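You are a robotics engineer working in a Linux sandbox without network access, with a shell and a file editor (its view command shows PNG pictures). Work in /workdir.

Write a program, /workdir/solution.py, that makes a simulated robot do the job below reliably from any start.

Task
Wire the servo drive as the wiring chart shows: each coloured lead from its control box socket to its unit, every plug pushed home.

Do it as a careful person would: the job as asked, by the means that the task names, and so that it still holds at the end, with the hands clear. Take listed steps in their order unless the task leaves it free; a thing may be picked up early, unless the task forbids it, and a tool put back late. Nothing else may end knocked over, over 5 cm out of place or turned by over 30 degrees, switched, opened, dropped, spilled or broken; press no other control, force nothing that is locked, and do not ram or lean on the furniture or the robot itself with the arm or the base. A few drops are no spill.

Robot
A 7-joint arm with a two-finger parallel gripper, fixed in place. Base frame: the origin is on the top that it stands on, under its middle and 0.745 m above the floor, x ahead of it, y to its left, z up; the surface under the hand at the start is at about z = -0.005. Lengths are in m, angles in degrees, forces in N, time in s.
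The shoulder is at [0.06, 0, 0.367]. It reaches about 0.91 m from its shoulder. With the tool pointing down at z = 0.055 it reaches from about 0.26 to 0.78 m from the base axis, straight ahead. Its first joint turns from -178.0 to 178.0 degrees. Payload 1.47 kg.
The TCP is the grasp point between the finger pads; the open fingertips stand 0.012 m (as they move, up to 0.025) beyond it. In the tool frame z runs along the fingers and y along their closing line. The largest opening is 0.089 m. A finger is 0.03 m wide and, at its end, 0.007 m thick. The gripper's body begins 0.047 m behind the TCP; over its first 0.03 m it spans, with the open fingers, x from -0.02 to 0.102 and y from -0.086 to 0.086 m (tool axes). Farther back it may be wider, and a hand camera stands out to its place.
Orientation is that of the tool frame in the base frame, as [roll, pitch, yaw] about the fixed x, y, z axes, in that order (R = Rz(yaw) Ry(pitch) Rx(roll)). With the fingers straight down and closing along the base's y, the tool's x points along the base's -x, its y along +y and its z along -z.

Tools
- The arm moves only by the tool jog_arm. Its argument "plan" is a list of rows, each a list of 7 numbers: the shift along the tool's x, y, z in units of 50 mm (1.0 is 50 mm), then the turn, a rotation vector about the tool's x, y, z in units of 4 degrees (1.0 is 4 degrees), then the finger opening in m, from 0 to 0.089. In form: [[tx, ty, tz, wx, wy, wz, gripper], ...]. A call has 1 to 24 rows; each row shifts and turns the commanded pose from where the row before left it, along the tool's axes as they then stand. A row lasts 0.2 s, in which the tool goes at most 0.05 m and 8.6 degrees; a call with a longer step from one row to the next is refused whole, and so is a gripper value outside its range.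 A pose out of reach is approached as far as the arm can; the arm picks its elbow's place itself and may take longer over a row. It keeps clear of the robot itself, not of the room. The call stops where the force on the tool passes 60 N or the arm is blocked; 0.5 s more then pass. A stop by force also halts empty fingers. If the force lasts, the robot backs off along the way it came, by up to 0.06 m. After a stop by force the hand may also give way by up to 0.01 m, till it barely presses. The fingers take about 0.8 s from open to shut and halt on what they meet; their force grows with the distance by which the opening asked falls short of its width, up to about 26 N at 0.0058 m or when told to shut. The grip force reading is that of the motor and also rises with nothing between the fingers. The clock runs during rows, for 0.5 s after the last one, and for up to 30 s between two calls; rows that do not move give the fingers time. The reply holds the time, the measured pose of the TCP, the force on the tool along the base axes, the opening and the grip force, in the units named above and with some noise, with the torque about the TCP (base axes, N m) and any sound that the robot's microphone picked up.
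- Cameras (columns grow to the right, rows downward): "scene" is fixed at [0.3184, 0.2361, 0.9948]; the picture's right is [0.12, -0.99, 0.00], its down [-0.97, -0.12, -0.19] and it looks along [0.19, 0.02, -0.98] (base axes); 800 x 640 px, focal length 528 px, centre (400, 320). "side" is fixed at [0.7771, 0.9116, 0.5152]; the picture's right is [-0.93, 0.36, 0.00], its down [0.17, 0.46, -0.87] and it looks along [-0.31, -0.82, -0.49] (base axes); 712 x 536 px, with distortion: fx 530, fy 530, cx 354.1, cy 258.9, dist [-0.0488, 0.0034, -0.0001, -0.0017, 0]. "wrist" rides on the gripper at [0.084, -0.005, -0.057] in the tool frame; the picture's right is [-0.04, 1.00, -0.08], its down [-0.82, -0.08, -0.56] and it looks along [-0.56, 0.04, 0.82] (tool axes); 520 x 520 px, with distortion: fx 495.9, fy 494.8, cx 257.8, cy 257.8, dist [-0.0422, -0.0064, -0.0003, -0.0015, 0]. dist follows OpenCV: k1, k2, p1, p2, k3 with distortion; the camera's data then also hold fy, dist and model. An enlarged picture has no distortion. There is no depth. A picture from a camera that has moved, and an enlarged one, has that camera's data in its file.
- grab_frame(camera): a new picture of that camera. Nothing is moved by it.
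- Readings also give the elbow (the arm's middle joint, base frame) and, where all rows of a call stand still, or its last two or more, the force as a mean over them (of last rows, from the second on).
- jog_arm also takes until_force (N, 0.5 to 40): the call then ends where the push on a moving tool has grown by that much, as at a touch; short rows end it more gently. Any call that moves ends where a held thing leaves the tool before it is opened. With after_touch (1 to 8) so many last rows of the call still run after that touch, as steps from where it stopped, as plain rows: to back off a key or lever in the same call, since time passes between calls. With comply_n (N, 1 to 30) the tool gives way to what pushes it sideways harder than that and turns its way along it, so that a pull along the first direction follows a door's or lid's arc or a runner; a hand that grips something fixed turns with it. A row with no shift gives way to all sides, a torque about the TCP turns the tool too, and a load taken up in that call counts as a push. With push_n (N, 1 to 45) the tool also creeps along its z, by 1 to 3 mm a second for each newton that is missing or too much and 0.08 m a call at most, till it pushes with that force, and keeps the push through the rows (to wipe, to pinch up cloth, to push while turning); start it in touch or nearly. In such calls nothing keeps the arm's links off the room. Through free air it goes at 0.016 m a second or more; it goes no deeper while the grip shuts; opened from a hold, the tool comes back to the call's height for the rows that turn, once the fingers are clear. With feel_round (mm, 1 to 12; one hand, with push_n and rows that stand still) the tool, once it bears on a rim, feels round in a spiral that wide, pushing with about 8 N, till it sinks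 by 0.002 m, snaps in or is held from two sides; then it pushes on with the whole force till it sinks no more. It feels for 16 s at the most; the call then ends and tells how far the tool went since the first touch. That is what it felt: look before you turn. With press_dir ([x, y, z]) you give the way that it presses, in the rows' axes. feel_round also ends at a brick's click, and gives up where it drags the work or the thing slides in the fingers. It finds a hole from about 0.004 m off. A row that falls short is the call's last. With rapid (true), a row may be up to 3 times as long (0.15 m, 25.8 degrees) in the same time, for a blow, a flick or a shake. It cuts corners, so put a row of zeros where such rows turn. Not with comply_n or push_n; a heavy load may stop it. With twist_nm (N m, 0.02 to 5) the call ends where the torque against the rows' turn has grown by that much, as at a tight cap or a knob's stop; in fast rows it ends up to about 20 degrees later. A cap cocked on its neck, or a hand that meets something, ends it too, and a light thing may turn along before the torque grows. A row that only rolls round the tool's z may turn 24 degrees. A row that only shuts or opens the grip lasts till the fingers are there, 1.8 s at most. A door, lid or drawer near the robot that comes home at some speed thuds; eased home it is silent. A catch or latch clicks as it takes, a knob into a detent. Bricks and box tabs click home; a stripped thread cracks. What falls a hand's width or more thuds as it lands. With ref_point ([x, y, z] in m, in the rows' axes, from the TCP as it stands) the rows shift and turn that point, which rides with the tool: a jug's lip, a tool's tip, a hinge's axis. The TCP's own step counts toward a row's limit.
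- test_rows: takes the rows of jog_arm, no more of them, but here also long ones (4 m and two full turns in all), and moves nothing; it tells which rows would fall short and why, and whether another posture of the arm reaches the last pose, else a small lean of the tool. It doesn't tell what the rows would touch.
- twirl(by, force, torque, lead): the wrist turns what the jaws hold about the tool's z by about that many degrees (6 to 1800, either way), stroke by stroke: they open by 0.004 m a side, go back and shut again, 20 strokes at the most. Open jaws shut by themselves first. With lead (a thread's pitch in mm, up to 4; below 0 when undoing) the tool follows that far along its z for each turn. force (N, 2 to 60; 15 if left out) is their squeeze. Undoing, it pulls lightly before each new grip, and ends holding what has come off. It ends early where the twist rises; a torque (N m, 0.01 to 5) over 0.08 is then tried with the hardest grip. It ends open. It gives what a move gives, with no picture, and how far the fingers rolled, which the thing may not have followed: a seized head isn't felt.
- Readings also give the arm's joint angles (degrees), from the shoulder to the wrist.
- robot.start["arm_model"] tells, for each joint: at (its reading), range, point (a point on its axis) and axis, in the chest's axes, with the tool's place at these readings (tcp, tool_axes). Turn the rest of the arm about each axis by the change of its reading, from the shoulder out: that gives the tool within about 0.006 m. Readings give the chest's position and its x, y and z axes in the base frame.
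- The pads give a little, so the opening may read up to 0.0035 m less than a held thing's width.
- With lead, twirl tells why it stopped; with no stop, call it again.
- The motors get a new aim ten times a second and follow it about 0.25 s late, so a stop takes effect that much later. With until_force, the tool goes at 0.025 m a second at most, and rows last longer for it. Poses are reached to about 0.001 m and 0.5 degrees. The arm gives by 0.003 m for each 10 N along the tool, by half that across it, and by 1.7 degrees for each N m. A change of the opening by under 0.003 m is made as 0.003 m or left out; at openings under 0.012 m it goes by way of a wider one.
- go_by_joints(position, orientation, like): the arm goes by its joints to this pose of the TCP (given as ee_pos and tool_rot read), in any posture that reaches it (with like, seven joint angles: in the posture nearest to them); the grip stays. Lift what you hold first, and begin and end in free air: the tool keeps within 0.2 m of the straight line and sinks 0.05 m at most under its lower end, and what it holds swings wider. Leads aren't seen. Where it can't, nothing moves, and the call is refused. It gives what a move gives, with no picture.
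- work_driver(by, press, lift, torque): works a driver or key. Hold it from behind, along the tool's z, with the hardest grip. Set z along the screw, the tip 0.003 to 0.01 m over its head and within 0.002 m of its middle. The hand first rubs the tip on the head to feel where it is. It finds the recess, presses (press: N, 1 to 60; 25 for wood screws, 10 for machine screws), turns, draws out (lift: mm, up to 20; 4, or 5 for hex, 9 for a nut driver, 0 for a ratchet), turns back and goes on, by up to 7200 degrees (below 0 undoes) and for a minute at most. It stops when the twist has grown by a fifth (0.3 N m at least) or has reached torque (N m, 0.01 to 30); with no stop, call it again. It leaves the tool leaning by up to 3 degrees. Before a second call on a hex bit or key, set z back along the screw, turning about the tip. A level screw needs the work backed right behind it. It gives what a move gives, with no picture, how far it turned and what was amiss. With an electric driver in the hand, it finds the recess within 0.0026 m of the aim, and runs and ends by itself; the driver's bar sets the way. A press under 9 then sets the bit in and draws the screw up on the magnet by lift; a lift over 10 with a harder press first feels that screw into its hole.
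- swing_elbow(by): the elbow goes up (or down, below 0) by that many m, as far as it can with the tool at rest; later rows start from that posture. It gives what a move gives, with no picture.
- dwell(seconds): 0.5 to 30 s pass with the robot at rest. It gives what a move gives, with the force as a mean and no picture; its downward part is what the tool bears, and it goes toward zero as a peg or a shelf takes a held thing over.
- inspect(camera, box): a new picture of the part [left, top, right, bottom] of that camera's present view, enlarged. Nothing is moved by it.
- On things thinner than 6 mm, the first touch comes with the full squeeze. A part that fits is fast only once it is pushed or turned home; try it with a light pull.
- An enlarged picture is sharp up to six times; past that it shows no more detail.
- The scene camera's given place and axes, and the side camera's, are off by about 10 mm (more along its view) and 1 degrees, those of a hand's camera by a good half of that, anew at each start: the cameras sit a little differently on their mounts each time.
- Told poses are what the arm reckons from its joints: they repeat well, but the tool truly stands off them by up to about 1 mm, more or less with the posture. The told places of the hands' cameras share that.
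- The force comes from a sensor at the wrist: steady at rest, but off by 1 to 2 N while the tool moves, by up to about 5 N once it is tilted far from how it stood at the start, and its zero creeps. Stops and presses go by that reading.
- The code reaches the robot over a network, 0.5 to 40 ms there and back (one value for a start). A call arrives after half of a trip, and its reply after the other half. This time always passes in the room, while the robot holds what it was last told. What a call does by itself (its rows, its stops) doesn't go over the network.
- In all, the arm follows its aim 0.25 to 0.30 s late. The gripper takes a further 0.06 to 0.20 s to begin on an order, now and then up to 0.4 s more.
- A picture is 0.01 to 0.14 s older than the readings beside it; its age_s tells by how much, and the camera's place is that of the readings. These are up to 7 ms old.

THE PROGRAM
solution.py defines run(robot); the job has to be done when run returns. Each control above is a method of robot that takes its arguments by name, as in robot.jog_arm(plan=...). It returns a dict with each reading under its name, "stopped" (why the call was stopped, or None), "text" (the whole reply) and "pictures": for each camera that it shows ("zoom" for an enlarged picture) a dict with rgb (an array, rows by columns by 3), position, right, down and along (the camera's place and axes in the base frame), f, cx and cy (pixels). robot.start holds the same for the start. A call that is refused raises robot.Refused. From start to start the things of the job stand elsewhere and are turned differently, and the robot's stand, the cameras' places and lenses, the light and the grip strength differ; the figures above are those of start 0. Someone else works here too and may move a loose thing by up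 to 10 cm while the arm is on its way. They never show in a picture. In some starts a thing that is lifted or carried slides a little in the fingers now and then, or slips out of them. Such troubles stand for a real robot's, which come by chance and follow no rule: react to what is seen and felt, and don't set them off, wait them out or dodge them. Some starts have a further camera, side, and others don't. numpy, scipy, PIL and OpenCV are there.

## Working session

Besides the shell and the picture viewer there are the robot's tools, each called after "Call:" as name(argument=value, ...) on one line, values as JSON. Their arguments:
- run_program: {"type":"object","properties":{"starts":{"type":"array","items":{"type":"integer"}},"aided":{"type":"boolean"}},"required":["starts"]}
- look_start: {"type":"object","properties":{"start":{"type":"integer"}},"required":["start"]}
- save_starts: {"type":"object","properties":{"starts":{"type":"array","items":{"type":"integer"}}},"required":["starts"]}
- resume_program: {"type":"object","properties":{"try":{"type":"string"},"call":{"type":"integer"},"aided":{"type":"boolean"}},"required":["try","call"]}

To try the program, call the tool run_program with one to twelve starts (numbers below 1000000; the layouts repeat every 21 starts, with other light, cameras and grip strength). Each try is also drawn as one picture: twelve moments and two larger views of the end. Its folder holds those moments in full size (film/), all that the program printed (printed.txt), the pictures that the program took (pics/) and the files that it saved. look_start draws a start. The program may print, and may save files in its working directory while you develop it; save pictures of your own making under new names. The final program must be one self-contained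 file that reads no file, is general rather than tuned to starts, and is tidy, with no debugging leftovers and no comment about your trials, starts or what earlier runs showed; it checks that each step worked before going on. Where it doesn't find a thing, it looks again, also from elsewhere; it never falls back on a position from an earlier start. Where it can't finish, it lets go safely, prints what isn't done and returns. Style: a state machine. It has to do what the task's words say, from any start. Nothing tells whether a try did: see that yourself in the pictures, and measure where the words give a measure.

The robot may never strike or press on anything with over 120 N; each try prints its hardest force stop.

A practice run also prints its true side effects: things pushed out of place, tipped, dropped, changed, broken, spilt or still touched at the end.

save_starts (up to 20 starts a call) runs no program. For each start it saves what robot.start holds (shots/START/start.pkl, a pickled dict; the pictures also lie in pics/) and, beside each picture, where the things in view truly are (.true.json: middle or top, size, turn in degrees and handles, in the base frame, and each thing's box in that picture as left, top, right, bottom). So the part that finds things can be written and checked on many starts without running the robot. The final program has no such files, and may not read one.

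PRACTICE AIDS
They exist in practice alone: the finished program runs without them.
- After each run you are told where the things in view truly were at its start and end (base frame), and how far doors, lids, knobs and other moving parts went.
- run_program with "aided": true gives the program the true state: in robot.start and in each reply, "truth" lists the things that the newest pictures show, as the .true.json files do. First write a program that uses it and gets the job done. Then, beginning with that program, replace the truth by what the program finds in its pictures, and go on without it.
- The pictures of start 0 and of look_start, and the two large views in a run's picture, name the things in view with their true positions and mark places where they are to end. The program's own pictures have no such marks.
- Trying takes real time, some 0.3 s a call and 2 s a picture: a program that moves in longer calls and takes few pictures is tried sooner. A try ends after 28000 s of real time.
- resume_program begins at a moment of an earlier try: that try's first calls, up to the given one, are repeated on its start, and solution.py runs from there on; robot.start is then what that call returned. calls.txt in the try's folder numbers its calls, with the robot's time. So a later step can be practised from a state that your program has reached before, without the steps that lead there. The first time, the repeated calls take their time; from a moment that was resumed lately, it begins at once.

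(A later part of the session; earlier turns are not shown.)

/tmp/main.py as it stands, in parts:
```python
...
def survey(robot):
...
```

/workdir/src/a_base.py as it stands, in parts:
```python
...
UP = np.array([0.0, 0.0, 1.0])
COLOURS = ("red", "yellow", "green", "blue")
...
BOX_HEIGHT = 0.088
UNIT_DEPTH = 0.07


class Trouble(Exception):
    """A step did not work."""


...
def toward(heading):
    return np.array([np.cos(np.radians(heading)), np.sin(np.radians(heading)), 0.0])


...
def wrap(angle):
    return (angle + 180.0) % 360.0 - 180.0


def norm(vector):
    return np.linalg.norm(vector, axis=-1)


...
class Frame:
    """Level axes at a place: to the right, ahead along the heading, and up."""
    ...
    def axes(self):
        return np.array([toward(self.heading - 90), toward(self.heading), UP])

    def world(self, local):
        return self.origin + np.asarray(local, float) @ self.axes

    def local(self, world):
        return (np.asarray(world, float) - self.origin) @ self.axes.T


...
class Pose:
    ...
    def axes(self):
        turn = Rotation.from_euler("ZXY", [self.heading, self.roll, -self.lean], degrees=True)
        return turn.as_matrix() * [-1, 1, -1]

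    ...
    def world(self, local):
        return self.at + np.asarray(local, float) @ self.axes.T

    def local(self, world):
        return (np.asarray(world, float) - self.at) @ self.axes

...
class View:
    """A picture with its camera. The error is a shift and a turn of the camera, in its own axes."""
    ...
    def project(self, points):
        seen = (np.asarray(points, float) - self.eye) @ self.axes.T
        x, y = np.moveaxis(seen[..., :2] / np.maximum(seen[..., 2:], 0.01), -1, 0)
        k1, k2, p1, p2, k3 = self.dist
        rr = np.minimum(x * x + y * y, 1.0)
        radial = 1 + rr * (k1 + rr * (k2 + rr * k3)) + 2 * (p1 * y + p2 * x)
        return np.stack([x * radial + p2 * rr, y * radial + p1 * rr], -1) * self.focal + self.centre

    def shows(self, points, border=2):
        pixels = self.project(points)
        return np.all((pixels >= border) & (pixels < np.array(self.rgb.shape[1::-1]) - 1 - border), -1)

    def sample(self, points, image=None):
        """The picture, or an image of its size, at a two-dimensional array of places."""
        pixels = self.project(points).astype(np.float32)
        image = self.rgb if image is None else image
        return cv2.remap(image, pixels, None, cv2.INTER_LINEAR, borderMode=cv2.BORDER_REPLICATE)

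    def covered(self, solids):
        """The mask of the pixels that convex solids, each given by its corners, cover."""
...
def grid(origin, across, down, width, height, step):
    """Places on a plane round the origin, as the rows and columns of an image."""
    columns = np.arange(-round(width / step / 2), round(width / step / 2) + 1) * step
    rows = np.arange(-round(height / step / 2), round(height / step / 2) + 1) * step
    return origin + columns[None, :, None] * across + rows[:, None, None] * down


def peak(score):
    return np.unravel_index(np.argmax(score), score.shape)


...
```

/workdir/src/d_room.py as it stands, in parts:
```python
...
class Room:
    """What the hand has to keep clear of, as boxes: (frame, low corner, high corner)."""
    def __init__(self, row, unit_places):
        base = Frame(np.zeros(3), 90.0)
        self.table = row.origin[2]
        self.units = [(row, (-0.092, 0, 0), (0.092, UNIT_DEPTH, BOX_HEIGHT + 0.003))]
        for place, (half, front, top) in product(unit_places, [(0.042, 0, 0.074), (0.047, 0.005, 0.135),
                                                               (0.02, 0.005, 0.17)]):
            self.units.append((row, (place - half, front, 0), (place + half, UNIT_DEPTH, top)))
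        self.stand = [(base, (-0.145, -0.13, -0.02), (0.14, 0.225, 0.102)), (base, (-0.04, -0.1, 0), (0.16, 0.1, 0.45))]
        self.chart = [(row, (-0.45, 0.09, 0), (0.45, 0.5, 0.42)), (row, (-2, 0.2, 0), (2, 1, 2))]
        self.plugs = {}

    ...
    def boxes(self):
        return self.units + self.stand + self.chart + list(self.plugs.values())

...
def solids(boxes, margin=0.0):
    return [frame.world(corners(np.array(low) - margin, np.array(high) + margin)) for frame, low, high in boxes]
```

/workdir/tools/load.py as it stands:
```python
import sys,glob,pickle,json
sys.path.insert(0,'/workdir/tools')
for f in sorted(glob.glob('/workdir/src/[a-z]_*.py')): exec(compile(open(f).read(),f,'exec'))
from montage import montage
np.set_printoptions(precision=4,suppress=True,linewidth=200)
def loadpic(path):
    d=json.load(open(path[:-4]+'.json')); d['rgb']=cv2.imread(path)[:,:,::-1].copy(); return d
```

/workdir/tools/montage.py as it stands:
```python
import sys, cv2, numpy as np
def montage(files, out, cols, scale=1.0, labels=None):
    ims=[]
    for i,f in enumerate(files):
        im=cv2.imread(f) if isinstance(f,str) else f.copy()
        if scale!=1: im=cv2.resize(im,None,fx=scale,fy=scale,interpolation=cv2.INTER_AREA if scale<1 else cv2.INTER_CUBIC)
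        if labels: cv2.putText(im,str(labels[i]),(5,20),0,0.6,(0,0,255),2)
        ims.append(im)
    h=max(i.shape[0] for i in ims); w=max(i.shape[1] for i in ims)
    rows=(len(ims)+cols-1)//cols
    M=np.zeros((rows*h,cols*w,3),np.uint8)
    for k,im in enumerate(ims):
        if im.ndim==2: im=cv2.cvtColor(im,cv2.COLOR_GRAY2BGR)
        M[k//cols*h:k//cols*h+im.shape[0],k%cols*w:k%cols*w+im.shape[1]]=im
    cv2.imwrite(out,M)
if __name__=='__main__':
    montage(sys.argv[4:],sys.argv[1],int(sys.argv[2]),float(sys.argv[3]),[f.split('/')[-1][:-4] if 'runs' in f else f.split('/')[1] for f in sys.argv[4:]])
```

View /workdir/view/a.png

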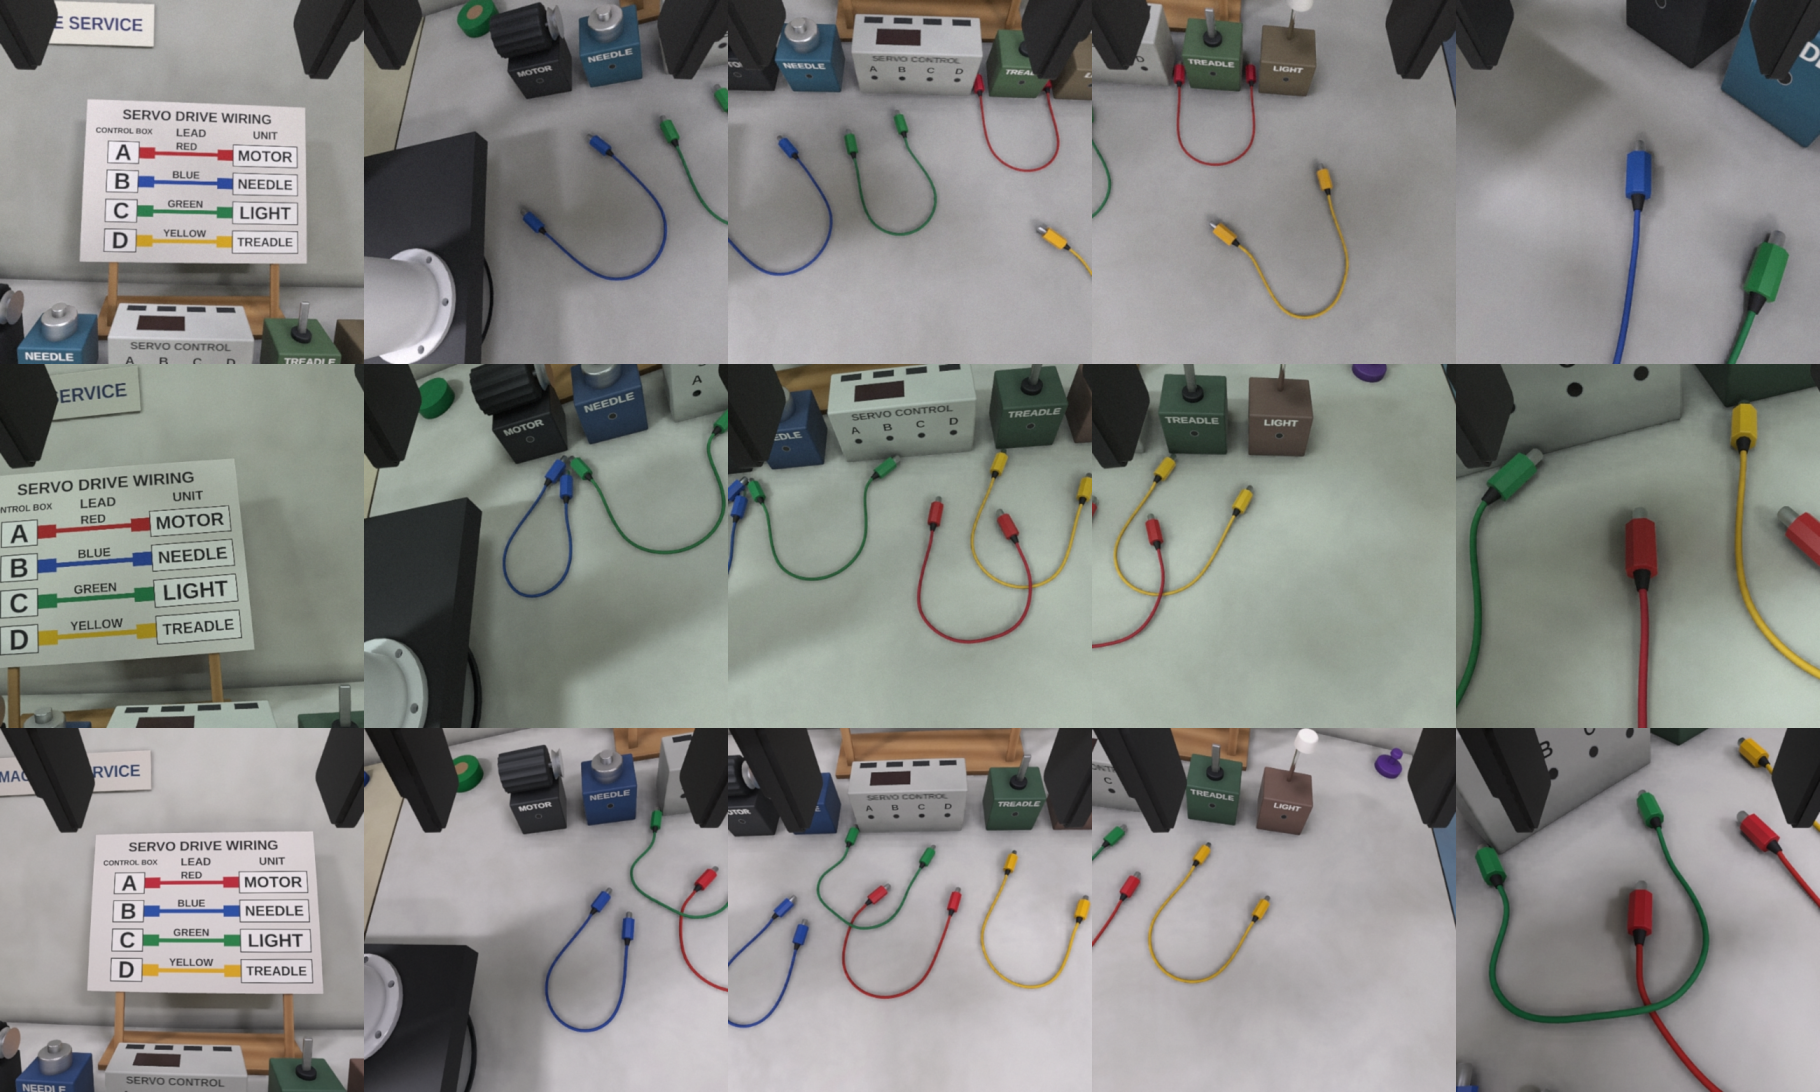

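```bash
cd /workdir && cat > src/e_leads.py <<'E'
# --------------------------------------------------------------------------------------------------- the leads

def colour_masks(view):
    """For each lead colour, the mask of its pixels. The grey that fills most of the picture gives the white balance."""
    rgb = cv2.GaussianBlur(view.rgb.astype(np.float32), (0, 0), 0.6)
    value = rgb.max(2)
    grey = rgb[(value >= np.percentile(value, 35)) & (np.ptp(rgb, axis=2) < 0.3 * value)]
    if len(grey) > 100:
        rgb *= np.float32(150) / np.median(grey, 0)
    hue, saturation, value = cv2.split(cv2.cvtColor(rgb, cv2.COLOR_RGB2HSV))
    vivid = (saturation > 0.42) & (saturation * value > 14)
    bands = {"red": (355, 24), "yellow": (47, 22), "green": (132, 42), "blue": (220, 30)}
    return {colour: vivid & (abs(wrap(hue - middle)) < half) for colour, (middle, half) in bands.items()}


def disc(radius):
    size = 2 * max(1, int(round(radius))) + 1
    return cv2.getStructuringElement(cv2.MORPH_ELLIPSE, (size, size))


def morph(mask, operation, radius):
    return cv2.morphologyEx(mask.astype(np.uint8), operation, disc(radius)) > 0


def prism(radius, back, front):
    """An eight-sided bar along the second axis, with a flat side down."""
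    ring = np.array([toward(22.5 + 45 * i) for i in range(8)]) * radius / np.cos(np.pi / 8)
    return np.array([[x, end, z] for end in (back, front) for x, z, _ in ring])


@dataclass(frozen=True)
class Plug:
    """A loose plug. Its frame is at the middle of its body and heads along its pin."""
    colour: str
    frame: Frame
    length: float
    miss: float

    @property
    def tail(self):
        return self.frame.world([0, -self.length / 2 - BOOT, 0])

    def outline(self):
        """Points round it on the table."""
        half = self.length / 2
        sides = [(side * PLUG_RADIUS, along, 0) for side in (-1, 0, 1) for along in np.linspace(-half, half, 6)]
        ends = [(side * 0.004, along, 0) for side in (-1, 1) for along in (half + PIN, half + PIN / 2, -half - BOOT)]
        return self.frame.world(sides + ends)


def fit_outline(view, mask, hidden, model, spread):
    """Fits a convex body, model(x) giving its corners, to the patch of the mask at model(0). The spread tells how
    far each x may stray. Gives x and the outline's mean miss in m, or None."""
    x = np.zeros(len(spread))
    scale = view.focal[0] / norm(model(x).mean(0) - view.eye)
    thick = morph(mask, cv2.MORPH_OPEN, 0.0032 * scale)
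    thick = morph(thick, cv2.MORPH_DILATE, 0.0012 * scale) & mask
    unsure = morph(np.pad(hidden[1:-1, 1:-1], 1, constant_values=True), cv2.MORPH_DILATE, 2)
    directions = np.array([toward(angle)[:2] for angle in range(0, 360, 10)])
    for margin in (0.005, 0.002):
        pixels = np.argwhere(thick & morph(view.covered([model(x)]), cv2.MORPH_DILATE, margin * scale))[:, ::-1]
        if len(pixels) < (0.008 * scale) ** 2:
            return None
        extremes = pixels[np.argmax(pixels @ directions.T, 0)]
        sure = ~unsure[extremes[:, 1], extremes[:, 0]]
        if sure.sum() < 8:
            return None
        seen = (extremes * directions).sum(1) + 0.3

        def misses(x):
            return ((view.project(model(x)) @ directions.T).max(0) - seen)[sure] / scale

        x = least_squares(lambda x: np.r_[misses(x) / 0.0008, x / spread], x, loss="soft_l1", x_scale=spread).x
    return x, float(np.abs(misses(x)).mean() + 0.001 * (1 - sure.mean()))


def plug_guesses(body, dark, known, step):
    """Row, column and turn of the plugs in a plan view: a coloured bar with a black boot and a cable behind it."""
    def patch(half_width, back, front):
        return np.array(list(product(np.linspace(-half_width, half_width, 5), np.linspace(back, front, 7))))

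    sides = np.array(list(product((-0.012, 0.012), np.linspace(-0.013, 0.013, 7))))
    parts = [(patch(0.0065, -0.013, 0.013), np.where(known, body, 0.5), 1.0), (sides, body, -0.4),
             (patch(0.006, 0.019, 0.025), body, -0.3), (patch(0.002, -0.023, -0.017), dark & known, 0.4),
             (patch(0.001, -0.034, -0.026), body, 0.2)]
    seeds = np.argwhere(ndimage.distance_transform_edt(body) * step > 0.0052)
    guesses = []
    while len(seeds) > 3 and len(guesses) < 2:
        scores = np.zeros((45, len(seeds)))
        for i, (points, image, weight) in product(range(45), parts):
            offsets = (points @ Frame(np.zeros(3), 90 + 8 * i).axes[:2, :2])[:, ::-1] / step
            cells = np.clip((seeds[:, None] + offsets).round().astype(int), 0, np.array(body.shape) - 1)
            scores[i] += weight * image[cells[..., 0], cells[..., 1]].mean(1)
        i, k = peak(scores)
        if scores[i, k] < 0.95:
            break
        guesses.append((*seeds[k], 8 * i))
        seeds = seeds[norm(seeds - seeds[k]) * step > 0.014]
    return guesses


class Table:
    """The loose plugs and the cables, as one or more pictures show them."""
    STEP = 0.001

    def __init__(self, views, row, room, middle, width, depth):
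        self.plugs = []
        places = grid(np.r_[middle[:2], room.table + CABLE_RADIUS], *row.axes[:2], width, depth, self.STEP)
        nearest = np.full(places.shape[:2], np.inf)
        self.masks = {colour: np.zeros(places.shape[:2], bool) for colour in COLOURS}
        for view, hand in views:
            hidden = hand | view.covered(solids(room.bodies + list(room.plugs.values()), 0.003))
            masks = {colour: mask & ~hidden for colour, mask in colour_masks(view).items()}
            known = view.shows(places) & (row.local(places)[..., 1] < 0.075) & ~self.plan(view, places, hidden)
            plugs = self.find_plugs(view, masks, hidden, places + (PLUG_RADIUS - CABLE_RADIUS) * UP, known, row)
            self.plugs += plugs
            bodies = view.covered([plug.frame.world(prism(0.01, -0.018, 0.018)) for plug in plugs])
            off_centre = np.where(known, norm(view.project(places) - view.centre), np.inf)
            better = off_centre < nearest
            nearest[better] = off_centre[better]
            for colour in COLOURS:
                self.masks[colour][better] = self.plan(view, places, masks[colour] & ~bodies)[better]
        found, self.plugs = sorted(self.plugs, key=lambda plug: plug.miss), []
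        for plug in found:
            if all(norm(plug.frame.origin - other.frame.origin) > 0.012 for other in self.plugs):
                self.plugs.append(plug)
        self.cables = {}
        for colour, mask in self.masks.items():
            labels = ndimage.label(mask, np.ones((3, 3)))[0]
            mask &= np.bincount(labels.ravel())[labels] > 30
            self.cables[colour] = places[::2, ::2][mask[::2, ::2]]

    @staticmethod
    def plan(view, places, mask):
        return view.sample(places, mask.astype(np.float32)) > 0.5

    def find_plugs(self, view, masks, hidden, places, known, row):
        value = view.sample(places).max(2)
        dark = value < 0.45 * np.median(value[known]) if known.any() else known
        plugs = []
        for colour, mask in masks.items():
            body = self.plan(view, places, mask) & known
            for r, c, turn in plug_guesses(body, dark & ~body, known, self.STEP):
                def frame(x):
                    return Frame(places[r, c] + [x[0], x[1], 0], row.heading + wrap(turn + x[2]))

                def model(x):
                    return frame(x).world(prism(PLUG_RADIUS + x[3], -(BODY + x[4]) / 2, (BODY + x[4]) / 2))

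                fit = fit_outline(view, mask, hidden, model, np.array([0.01, 0.01, 15, 0.0005, 0.0015]))
                if fit and fit[1] < 0.0018:
                    plugs.append(Plug(colour, frame(fit[0]), BODY + fit[0][4], fit[1]))
        return plugs

    def loose(self, colour):
        return [plug for plug in self.plugs if plug.colour == colour][:2]

    def lies_on(self, upper, lower):
        """Whether one cable breaks the line of another."""
        return (morph(self.masks[lower], cv2.MORPH_CLOSE, 0.012 / self.STEP) & self.masks[upper]).sum() > 3


E
cat > src/f_chart.py <<'E'
# --------------------------------------------------------------------------------------------------- the chart

def lettering(image, dark, shortest, tallest):
    """The line of letters in a grey image, whose heights lie between two numbers of pixels, scaled to a standard
    size; the product of two such patterns tells how alike they are. None where there are no letters."""
    image = cv2.GaussianBlur(image.astype(np.float32), (0, 0), 0.8)
    ink = cv2.morphologyEx(image, cv2.MORPH_BLACKHAT if dark else cv2.MORPH_TOPHAT, disc(shortest / 2))
    labels = ndimage.label(ink > 0.55 * np.percentile(ink, 98), np.ones((3, 3)))[0]
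    letters = [n + 1 for n, (rows, columns) in enumerate(ndimage.find_objects(labels))
               if shortest <= rows.stop - rows.start <= tallest and columns.stop - columns.start > 2]
    if not letters:
        return None
    box = ndimage.find_objects(np.isin(labels, letters).astype(int))[0]
    pattern = cv2.GaussianBlur(cv2.resize(ink[box], (72, 18), interpolation=cv2.INTER_AREA), (0, 0), 1.0).ravel()
    return (pattern - pattern.mean()) / max(norm(pattern - pattern.mean()), 1e-6)


def socket_label(view, row, socket, on_control_box):
    """The letter or name over a socket."""
    step = 0.0003
    places = grid(socket + 0.02 * UP, row.axes[0], -UP, 0.028 if on_control_box else 0.076, 0.022, step)
    if not view.shows(places).all():
        return None
    return lettering(view.sample(places).mean(2), on_control_box, 0.006 / step, 0.016 / step)


def chart_bars(view, places):
    """The chart's coloured bars from top to bottom, each as its colour and the places of its two ends."""
    step = norm(places[0, 1] - places[0, 0])
    bars = []
    for colour, mask in colour_masks(view).items():
        labels = ndimage.label(Table.plan(view, places, mask) & view.shows(places))[0]
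        for n, (rows, columns) in enumerate(ndimage.find_objects(labels)):
            length = columns.stop - columns.start
            if not 0.08 < length * step < 0.28 or rows.stop - rows.start > 0.45 * length:
                continue
            cells = np.argwhere(labels == n + 1)
            along = (cells[:, 1] - columns.start) / length
            left, middle, right = (cells[abs(along - at) < 0.07] for at in (0.07, 0.5, 0.93))
            if min(len(left), len(right)) > 1.5 * len(middle):
                bars.append((colour, np.array([places[tuple(end.T)].mean(0) for end in (left, right)])))
    return sorted(bars, key=lambda bar: -bar[1][:, 2].mean())


def chart_map(view, bars):
    """Takes chart coordinates to pixels: a bar runs from 0 to 1, and the lines are numbered from the top."""
    ends = np.array([[end, line] for line in range(len(bars)) for end in (0.07, 0.93)])
    matrix = cv2.findHomography(ends, view.project(np.concatenate([bar[1] for bar in bars])))[0]
    return lambda points: cv2.perspectiveTransform(np.asarray(points, np.float32), matrix)


def chart_lines(view, bars):
    """For each line of the chart, the letter to the left of its bar and the name to the right."""
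    pixels = chart_map(view, bars)
    grey = view.rgb.mean(2).astype(np.float32)

    def read(line, left, right):
        cells = np.stack(np.meshgrid(np.arange(left, right, 0.004), line + np.linspace(-0.5, 0.5, 80)), -1)
        return lettering(cv2.remap(grey, pixels(cells), None, cv2.INTER_LINEAR), True, 17, 50)

    return [read(line, -0.3, -0.04) for line in range(4)], [read(line, 1.02, 1.7) for line in range(4)]


def pair_up(printed, labels):
    """For each printed pattern, the index of the label that it names; None where that is not clear."""
    if any(pattern is None for pattern in printed) or not all(labels):
        return None
    alike = np.array([[max(pattern @ sample for sample in samples) for samples in labels] for pattern in printed])
    lines, choice = linear_sum_assignment(-alike)
    return choice if np.sort(alike[lines, choice])[1] > 0.6 else None


E
python3 - <<'E'
s=open('src/a_base.py').read()
s=s.replace("UNIT_DEPTH = 0.07\n","""UNIT_DEPTH = 0.07
PLUG_RADIUS = 0.0082
BODY, PIN, BOOT = 0.029, 0.012, 0.009       # lengths of a plug's coloured body, its pin and its black boot
CABLE_RADIUS = 0.002
CABLE_LENGTH = 0.31
""")
open('src/a_base.py','w').write(s)
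s=open('src/d_room.py').read()
a=s.index("        self.units = [(row");b=s.index("        self.stand")
s=s[:a]+"""        self.bodies = [(row, (-0.093, 0, 0), (0.093, UNIT_DEPTH, BOX_HEIGHT + 0.004))]
        self.bodies += [(row, (u - 0.042, 0, 0), (u + 0.042, UNIT_DEPTH, 0.076)) for u in unit_places]
        self.fittings = [(row, (u - half, 0.005, 0.07), (u + half, UNIT_DEPTH, top))
                         for u in unit_places for half, top in ((0.047, 0.135), (0.02, 0.17))]
"""+s[b:]
s=s.replace("return self.units + self.stand","return self.bodies + self.fittings + self.stand")
open('src/d_room.py','w').write(s)
E
cat > /tmp/t.py <<'E'
exec(open('tools/load.py').read())
import time
E=[];ims=[]
for d in sorted(glob.glob('runs/01[01]*/survey.pkl')):
    o=pickle.load(open(d,'rb'));row=Frame(*o['row']);S=o['sockets']
    T={tuple(t['centre']):t for _,_,TT in o['views'] for t in TT if 'plug' in t['name']}
    z=np.median([t['foot_top_z'][0] for t in T.values()]);row=Frame(np.r_[row.origin[:2],z],row.heading)
    room=Room(row,[row.local(S[n])[0] for n in range(4,8)])
    V=lambda tag:[View(p,o['err']) for t,p,_ in o['views'] if t==tag]
    none=np.zeros((520,520),bool);t0=time.time()
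    tb=Table([(v,none) for v in V('table')],row,room,row.world([0,-.18,0]),1.04,.52);dt=time.time()-t0
    def err(p):
        t=min(T.values(),key=lambda t:norm(np.array(t['centre'])-p.frame.origin))
        return np.r_[p.frame.local(t['centre'])[:2]*1000,wrap(t['yaw']+90-p.frame.heading),p.miss*1000,p.length*1000,t['size'][2]*1000]
    e=np.array([err(p) for p in tb.plugs])
    L={c:round(len(tb.cables[c])*4/1000,2) for c in COLOURS}
    print(d.split('/')[1],len(tb.plugs),abs(e[:,:4]).max(0).round(1),[(a,b) for a in COLOURS for b in COLOURS if a!=b and tb.lies_on(a,b)],round(dt,1))
    im=np.full(tb.masks['red'].shape+(3,),255,np.uint8)
    for c,k in zip(COLOURS,[(0,0,255),(0,180,230),(0,160,0),(255,0,0)]):
        im[tb.masks[c]]=k
        for p in tb.loose(c):
            for q in row.local(p.outline()): cv2.circle(im,(int(520+q[0]*1000),int(440+q[1]*1000)),2,k,-1)
    ims.append(im[::-1])
    ee=[]
    for v in V('plug'):
        c=v.eye+.2*v.axes[2];tb=Table([(v,none)],row,room,c,.24,.24)
        ee.append(err(min(tb.plugs,key=lambda p:norm(p.frame.origin-c))))
    print('    close',np.mean(ee,0).round(1),np.std(ee,0).round(1))
    v=V('chart')[0];pl=grid(row.world([0,.16,.28]),row.axes[0],-UP,.8,.4,.001);bars=chart_bars(v,pl)
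    fs=sorted(glob.glob(d[:-10]+'pics/*wrist.png'))[2:11]
    lab=[[x for f in fs if (x:=socket_label(View(loadpic(f),o['err']),row,S[n],n<4)) is not None] for n in range(8)]
    le,wo=chart_lines(v,bars)
    al=lambda P,L:np.array([[max(p@s for s in ss) for ss in L] for p in P])
    print('   ',[b[0] for b in bars],pair_up(le,lab[:4]),pair_up(wo,lab[4:]),np.sort(al(le,lab[:4]),1)[:,2:].T.round(2).tolist(),np.sort(al(wo,lab[4:]),1)[:,2:].T.astype(float).round(2).tolist()) if 0 else print('   ',''.join(b[0][0] for b in bars),pair_up(le,lab[:4]),pair_up(wo,lab[4:]),['%.2f/%.2f'%(np.sort(a,1)[:,3].min(),np.sort(a,1)[:,2].max()) for a in (al(le,lab[:4]),al(wo,lab[4:]))])
montage(ims,'view/a.png',3,0.55)
E
python3 /tmp/t.py
```

```text
010_start0 8 [1.8 1.9 1.5 0.3] [] 2.1
    close [ 0.3  1.2  0.1  0.2 25.1 49. ] [0.5 0.4 0.4 0.  0.5 0. ]
    rbgy [0 1 2 3] [0 1 3 2] ['0.99/0.74', '0.95/0.16']
011_start1 8 [1.9 3.7 1.1 0.5] [] 2.5
    close [-0.4 -1.1 -0.8  0.3 26.5 51. ] [0.3 0.3 0.6 0.1 0.3 0. ]
    rbgy [0 1 2 3] [0 1 3 2] ['0.99/0.75', '0.16/0.20']
011_start10 8 [2.2 1.7 2.6 0.6] [] 2.0
    close [ 0.1 -0.3 -0.3  0.1 28.  52. ] [0.6 0.4 0.3 0.  0.7 0. ]
    rbgy [0 1 2 3] [0 1 3 2] ['0.98/0.74', '0.16/0.22']
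011_start13 8 [3.2 1.2 1.5 0.2] [('blue', 'green')] 2.1
    close [-0.3  0.6 -0.7  0.1 25.6 51. ] [0.3 0.4 0.4 0.  0.4 0. ]
    rbgy [0 1 2 3] [0 1 3 2] ['0.98/0.76', '0.89/0.19']
011_start15 8 [4.  2.6 3.  0.5] [('yellow', 'red'), ('blue', 'green')] 2.0
    close [-0.3  0.6  0.3  0.2 25.8 49. ] [0.4 1.6 0.5 0.1 3.3 0. ]
    rbgy [0 1 2 3] [0 1 3 2] ['0.98/0.72', '0.93/0.18']
011_start18 8 [1.6 1.7 2.4 0.4] [] 2.1
    close [ 0.4  0.3 -0.5  0.2 26.1 50. ] [0.4 0.4 0.7 0.1 0.4 0. ]
    rbgy [0 1 2 3] [0 1 3 2] ['0.98/0.72', '0.93/0.18']
011_start20 8 [1.9 3.5 7.9 0.6] [] 2.3
    close [ 0.3 -0.6 -1.9  0.3 29.  52. ] [0.5 1.7 3.7 0.1 2.4 0. ]
    rbgy [0 1 2 3] [0 1 3 2] ['0.99/0.73', '0.90/0.20']
011_start3 8 [1.6 1.1 1.7 0.3] [('yellow', 'red')] 2.0
    close [ 0.8 -0.6  0.8  0.2 25.5 52. ] [0.3 0.4 0.7 0.  0.5 0. ]
    rbgy [0 1 2 3] [0 1 3 2] ['0.98/0.73', '0.01/0.16']
011_start33 8 [3.8 2.2 1.6 0.3] [] 2.1
    close [-0.1 -0.4 -0.2  0.2 26.6 51. ] [0.4 0.2 0.5 0.  0.3 0. ]
    rbgy [0 1 2 3] [0 1 3 2] ['0.98/0.75', '0.93/0.22']
011_start38 8 [1.6 2.7 1.8 0.5] [] 2.1
    close [-0.9  1.3  0.5  0.2 25.4 49. ] [0.2 0.3 0.4 0.  0.5 0. ]
    rbgy [0 1 2 3] [0 1 3 2] ['0.99/0.74', '0.79/0.18']
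011_start8 7 [3.7 1.8 2.  0.4] [] 1.9
    close [ 0.4 -0.7  0.1  0.2 26.3 51. ] [0.5 0.4 0.2 0.1 0.2 0. ]
    rbgy [0 1 2 3] [0 1 3 2] ['0.98/0.75', '0.94/0.17']
```

View /workdir/view/a.png

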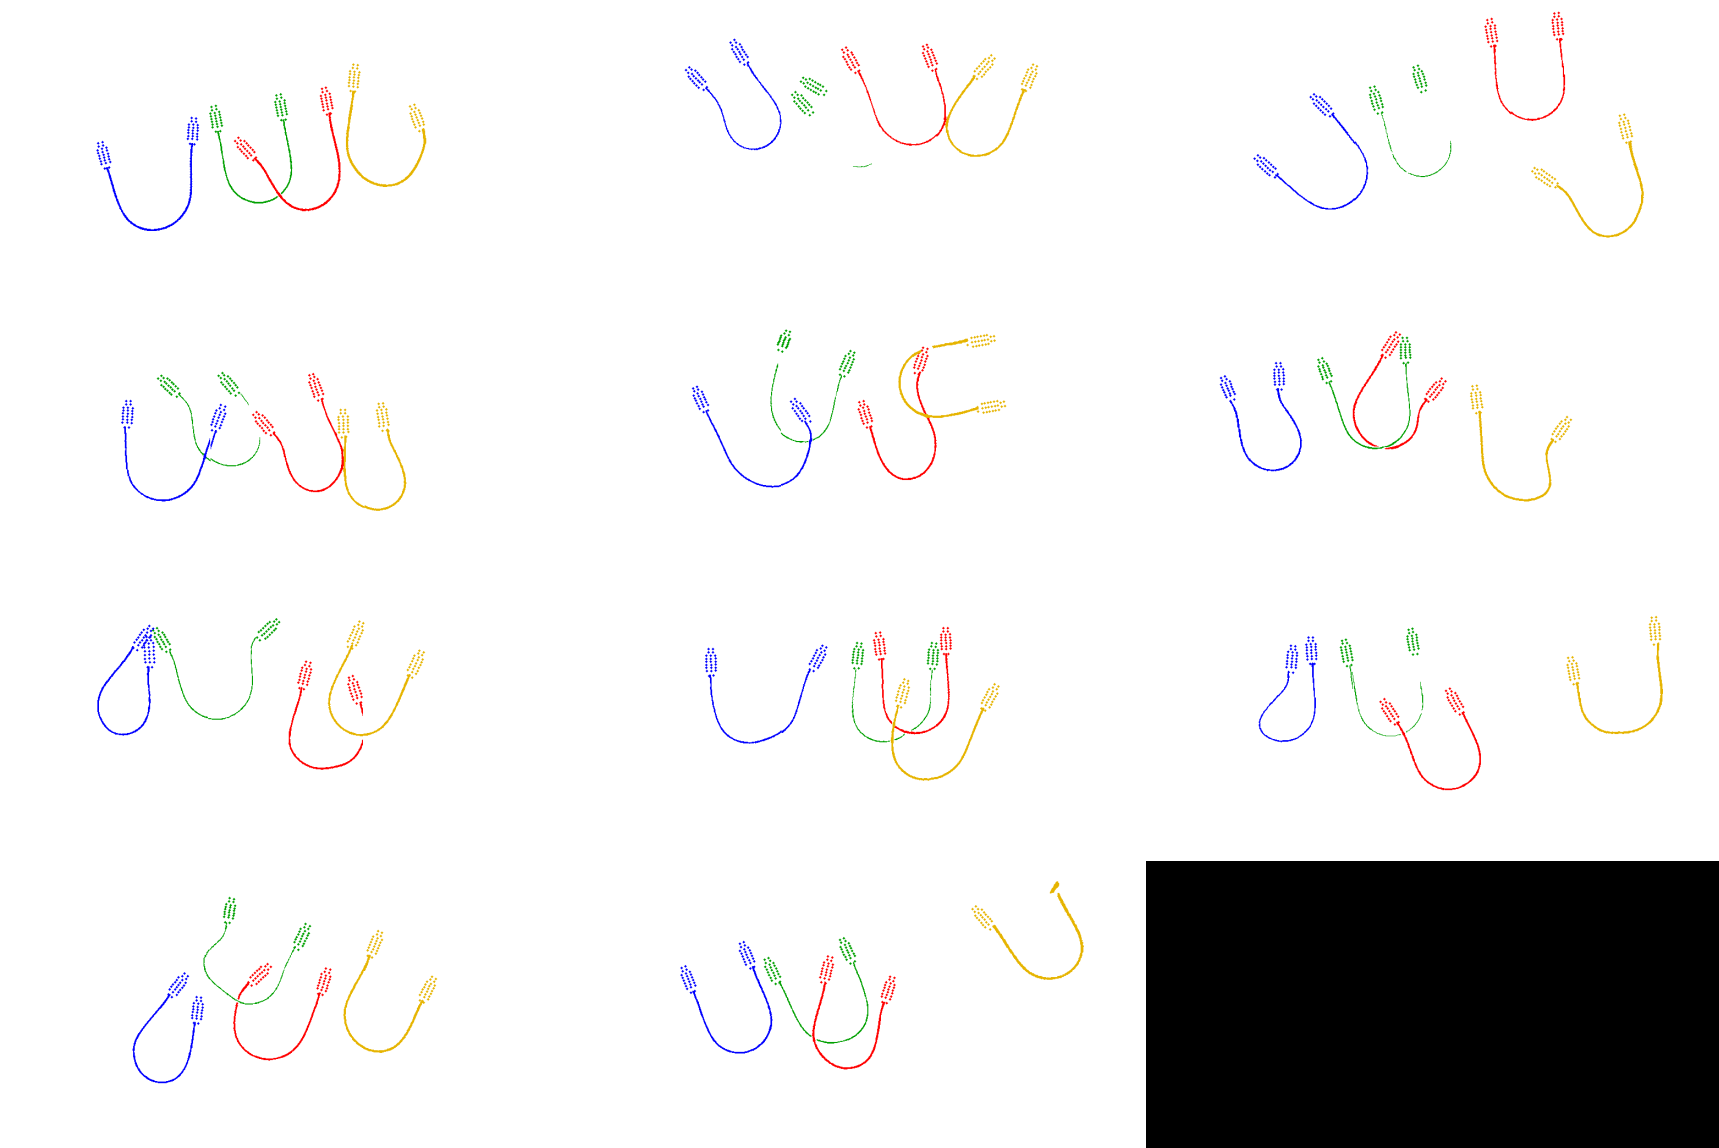

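```bash
cd /workdir && ls . src tools runs && cat src/a_base.py src/b_arm.py
```

```text
.:
lib0.py
pics
runs
shots
solution.py
src
start0
tools
view

runs:
002_start1
004_start0
005_start0
006_start0
007_start0
008_start0
009_start0
009_start1
010_start0
011_start1
011_start10
011_start11
011_start13
011_start15
011_start18
011_start20
011_start3
011_start33
011_start38
011_start6
011_start8

src:
a_base.py
b_arm.py
c_row.py
d_room.py
dev.py
e_leads.py
f_chart.py

tools:
cam.py
load.py
montage.py
"""Wires the servo drive as its chart shows.

A state machine (class Job) finds the row of units, measures the sockets, reads the chart and then takes one plug
after the other to its socket. Lengths are in m, angles in degrees, forces in N.
"""
from dataclasses import dataclass, field, replace
from itertools import product

import cv2
import numpy as np
from scipy import ndimage, sparse
from scipy.optimize import least_squares, linear_sum_assignment
from scipy.sparse.csgraph import dijkstra
from scipy.spatial.transform import Rotation

UP = np.array([0.0, 0.0, 1.0])
COLOURS = ("red", "yellow", "green", "blue")

# The hand.
WIDE = 0.089                # full opening
TIP = 0.0245                # nearly shut fingertips beyond the TCP
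LEAN = 10.0                 # the hand leans back from a plug's pin, which keeps its body off the units

# Rough shapes of the things; places and exact sizes are measured.
SOCKET_HEIGHT = 0.042
SOCKET_RADIUS = 0.0047
SOCKET_PITCH = 0.042
BOX_HEIGHT = 0.088
UNIT_DEPTH = 0.07
PLUG_RADIUS = 0.0082
BODY, PIN, BOOT = 0.029, 0.012, 0.009       # lengths of a plug's coloured body, its pin and its black boot
CABLE_RADIUS = 0.002
CABLE_LENGTH = 0.31


class Trouble(Exception):
    """A step did not work."""


# ---------------------------------------------------------------------------------------------------- geometry

def toward(heading):
    return np.array([np.cos(np.radians(heading)), np.sin(np.radians(heading)), 0.0])


def heading_of(vector):
    return float(np.degrees(np.arctan2(vector[1], vector[0])))


def wrap(angle):
    return (angle + 180.0) % 360.0 - 180.0


def norm(vector):
    return np.linalg.norm(vector, axis=-1)


def corners(low, high):
    return np.array(list(product(*zip(low, high))))


@dataclass(frozen=True)
class Frame:
    """Level axes at a place: to the right, ahead along the heading, and up."""
    origin: np.ndarray
    heading: float

    @property
    def axes(self):
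        return np.array([toward(self.heading - 90), toward(self.heading), UP])

    def world(self, local):
        return self.origin + np.asarray(local, float) @ self.axes

    def local(self, world):
        return (np.asarray(world, float) - self.origin) @ self.axes.T


@dataclass(frozen=True)
class Pose:
    """A pose of the TCP. The camera looks along the heading, which is not wrapped, so that it tells the wrist's turn.
    With lean the fingers point ahead, with roll to the left."""
    at: np.ndarray
    heading: float
    lean: float = 0.0
    roll: float = 0.0

    @property
    def axes(self):
        turn = Rotation.from_euler("ZXY", [self.heading, self.roll, -self.lean], degrees=True)
        return turn.as_matrix() * [-1, 1, -1]

    @staticmethod
    def of(reading, near_heading):
        axes = Rotation.from_euler("xyz", reading["tool_rot"], degrees=True).as_matrix()
        heading, roll, pitch = Rotation.from_matrix(axes * [-1, 1, -1]).as_euler("ZXY", degrees=True)
        return Pose(np.array(reading["ee_pos"], float), near_heading + wrap(heading - near_heading), -pitch, roll)

    def world(self, local):
        return self.at + np.asarray(local, float) @ self.axes.T

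    def local(self, world):
        return (np.asarray(world, float) - self.at) @ self.axes

    def shifted(self, shift):
        return replace(self, at=self.at + shift)

    def placing(self, local, world):
        """The pose of the same attitude that has a point of the tool at a place."""
        return self.shifted(world - self.world(local))

    def blend(self, other, share):
        return Pose(*(a + share * (b - a) for a, b in zip(vars(self).values(), vars(other).values())))


class View:
    """A picture with its camera. The error is a shift and a turn of the camera, in its own axes."""

    def __init__(self, picture, error=np.zeros(6)):
        told = np.array([picture["right"], picture["down"], picture["along"]], float)
        self.picture = picture
        self.rgb = np.ascontiguousarray(picture["rgb"], np.uint8)
        self.eye = np.array(picture["position"], float) + error[:3] @ told
        self.axes = Rotation.from_rotvec(error[3:]).as_matrix() @ told
        self.focal = np.array([picture["f"], picture.get("fy", picture["f"])], float)
        self.centre = np.array([picture["cx"], picture["cy"]], float) - 0.5
        self.dist = np.array(picture.get("dist", np.zeros(5)), float)

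    def project(self, points):
        seen = (np.asarray(points, float) - self.eye) @ self.axes.T
        x, y = np.moveaxis(seen[..., :2] / np.maximum(seen[..., 2:], 0.01), -1, 0)
        k1, k2, p1, p2, k3 = self.dist
        rr = np.minimum(x * x + y * y, 1.0)
        radial = 1 + rr * (k1 + rr * (k2 + rr * k3)) + 2 * (p1 * y + p2 * x)
        return np.stack([x * radial + p2 * rr, y * radial + p1 * rr], -1) * self.focal + self.centre

    def shows(self, points, border=2):
        pixels = self.project(points)
        return np.all((pixels >= border) & (pixels < np.array(self.rgb.shape[1::-1]) - 1 - border), -1)

    def sample(self, points, image=None):
        """The picture, or an image of its size, at a two-dimensional array of places."""
        pixels = self.project(points).astype(np.float32)
        image = self.rgb if image is None else image
        return cv2.remap(image, pixels, None, cv2.INTER_LINEAR, borderMode=cv2.BORDER_REPLICATE)

    def covered(self, solids):
        """The mask of the pixels that convex solids, each given by its corners, cover."""
        mask = np.zeros(self.rgb.shape[:2], np.uint8)
        for solid in solids:
            if ((solid - self.eye) @ self.axes[2]).max() > 0.02:
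                cv2.fillConvexPoly(mask, cv2.convexHull(self.project(solid).round().astype(np.int32)), 1)
        return mask > 0


def grid(origin, across, down, width, height, step):
    """Places on a plane round the origin, as the rows and columns of an image."""
    columns = np.arange(-round(width / step / 2), round(width / step / 2) + 1) * step
    rows = np.arange(-round(height / step / 2), round(height / step / 2) + 1) * step
    return origin + columns[None, :, None] * across + rows[:, None, None] * down


def peak(score):
    return np.unravel_index(np.argmax(score), score.shape)


def correlate(image, kernel):
    return cv2.filter2D(image.astype(np.float32), -1, kernel.astype(np.float32), borderType=cv2.BORDER_REPLICATE)


# ----------------------------------------------------------------------------------------------------- the arm

class Arm:
    """Moves the tool through poses and keeps track of the commanded one."""

    def __init__(self, robot):
        self.robot = robot
        self.reading = start = robot.start
        model = start["arm_model"]
        joints = np.array(model["point"], float)
        self.shoulder = np.array(start["chest position"], float) + joints[1]
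        self.stretch = norm(joints[3] - joints[1]) + norm(joints[5] - joints[3])
        wrist = (joints[5] - model["tcp"]) @ Pose.of(start, 0.0).axes
        self.wrist_back, self.wrist_aside = -wrist[2], norm(wrist[:2])
        self.home_azimuth = heading_of(np.array(start["ee_pos"]) - self.shoulder)
        self.aim = Pose.of(start, 180 + self.home_azimuth - start["joint angles"][6])
        self.opening = WIDE
        self.camera_error = np.zeros(6)
        self.first_pose = self.aim
        self.sounds = ""

    @property
    def pose(self):
        return Pose.of(self.reading, self.aim.heading)

    @property
    def force(self):
        return np.array(self.reading.get("mean force", self.reading["contact_force"]), float)

    @property
    def width(self):
        return self.reading["grip_width"]

    def azimuth(self, place):
        return heading_of(place - self.shoulder)

    def wrist_turn(self, pose):
        """The last joint's angle at this pose with the elbow up."""
        return 180 + self.azimuth(pose.world([0, 0, -self.wrist_back])) - pose.heading

    def reaches(self, pose, spare=0.012):
        flange = pose.local(self.shoulder) + [0, 0, self.wrist_back]
        distance = np.hypot(norm(flange[:2]) - self.wrist_aside, flange[2])
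        return distance < self.stretch - spare and abs(self.wrist_turn(pose)) < 192

    def looking_at(self, target, distance, attitude):
        """The pose of that attitude which has the target in the middle of the hand camera's picture."""
        view = View(self.robot.start["pictures"]["wrist"], self.camera_error)
        return attitude.placing(self.first_pose.local(view.eye + distance * view.axes[2]), target)

    def look(self):
        return View(self.robot.grab_frame(camera="wrist")["pictures"]["wrist"], self.camera_error)

    def steps(self, poses, step, turn):
        """Poses along the way and the rows that lead to them."""
        way, rows, last = [], [], self.aim
        for pose in poses:
            angle = norm([pose.heading - last.heading, pose.lean - last.lean, pose.roll - last.roll])
            count = int(max(1, np.ceil(norm(pose.at - last.at) / step), np.ceil(angle / turn)))
            way += [last.blend(pose, (i + 1) / count) for i in range(count)]
            last = pose
        for before, after in zip([self.aim] + way, way):
            spin = Rotation.from_matrix(before.axes.T @ after.axes).as_rotvec(degrees=True)
            rows.append([*(before.local(after.at) / 0.05).tolist(), *(spin / 4).tolist(), self.opening])
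        return way, rows

    def can_follow(self, poses):
        for coarse in (1, 2, 4, 8):
            rows = self.steps(poses, 0.1 * coarse, 20 * coarse)[1]
            if len(rows) <= 24:
                return "would fall short" not in self.robot.test_rows(plan=rows)
        return False

    def jog(self, rows, **options):
        self.reading = self.robot.jog_arm(plan=rows, **options)
        self.sounds += str(self.reading.get("heard", ""))

    def move(self, *poses, step=0.04, turn=6.0, settle=0, **options):
        """Goes through the poses; False where the arm was stopped or fell short."""
        way, rows = self.steps(poses + poses[-1:] * settle, step, turn)
        for first in range(0, len(rows), 24):
            self.jog(rows[first:first + 24], **options)
            self.aim = way[first:first + 24][-1]
            if self.reading["stopped"] or "out of reach" in self.reading["text"]:
                self.aim = self.pose
                return False
        return True

    def go(self, *poses, **options):
        if not self.move(*poses, **options):
            raise Trouble(f"the arm did not get there ({self.reading['stopped'] or 'out of reach'})")

    def grip(self, opening):
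        self.opening = float(opening)
        self.move(self.aim, settle=2)
```

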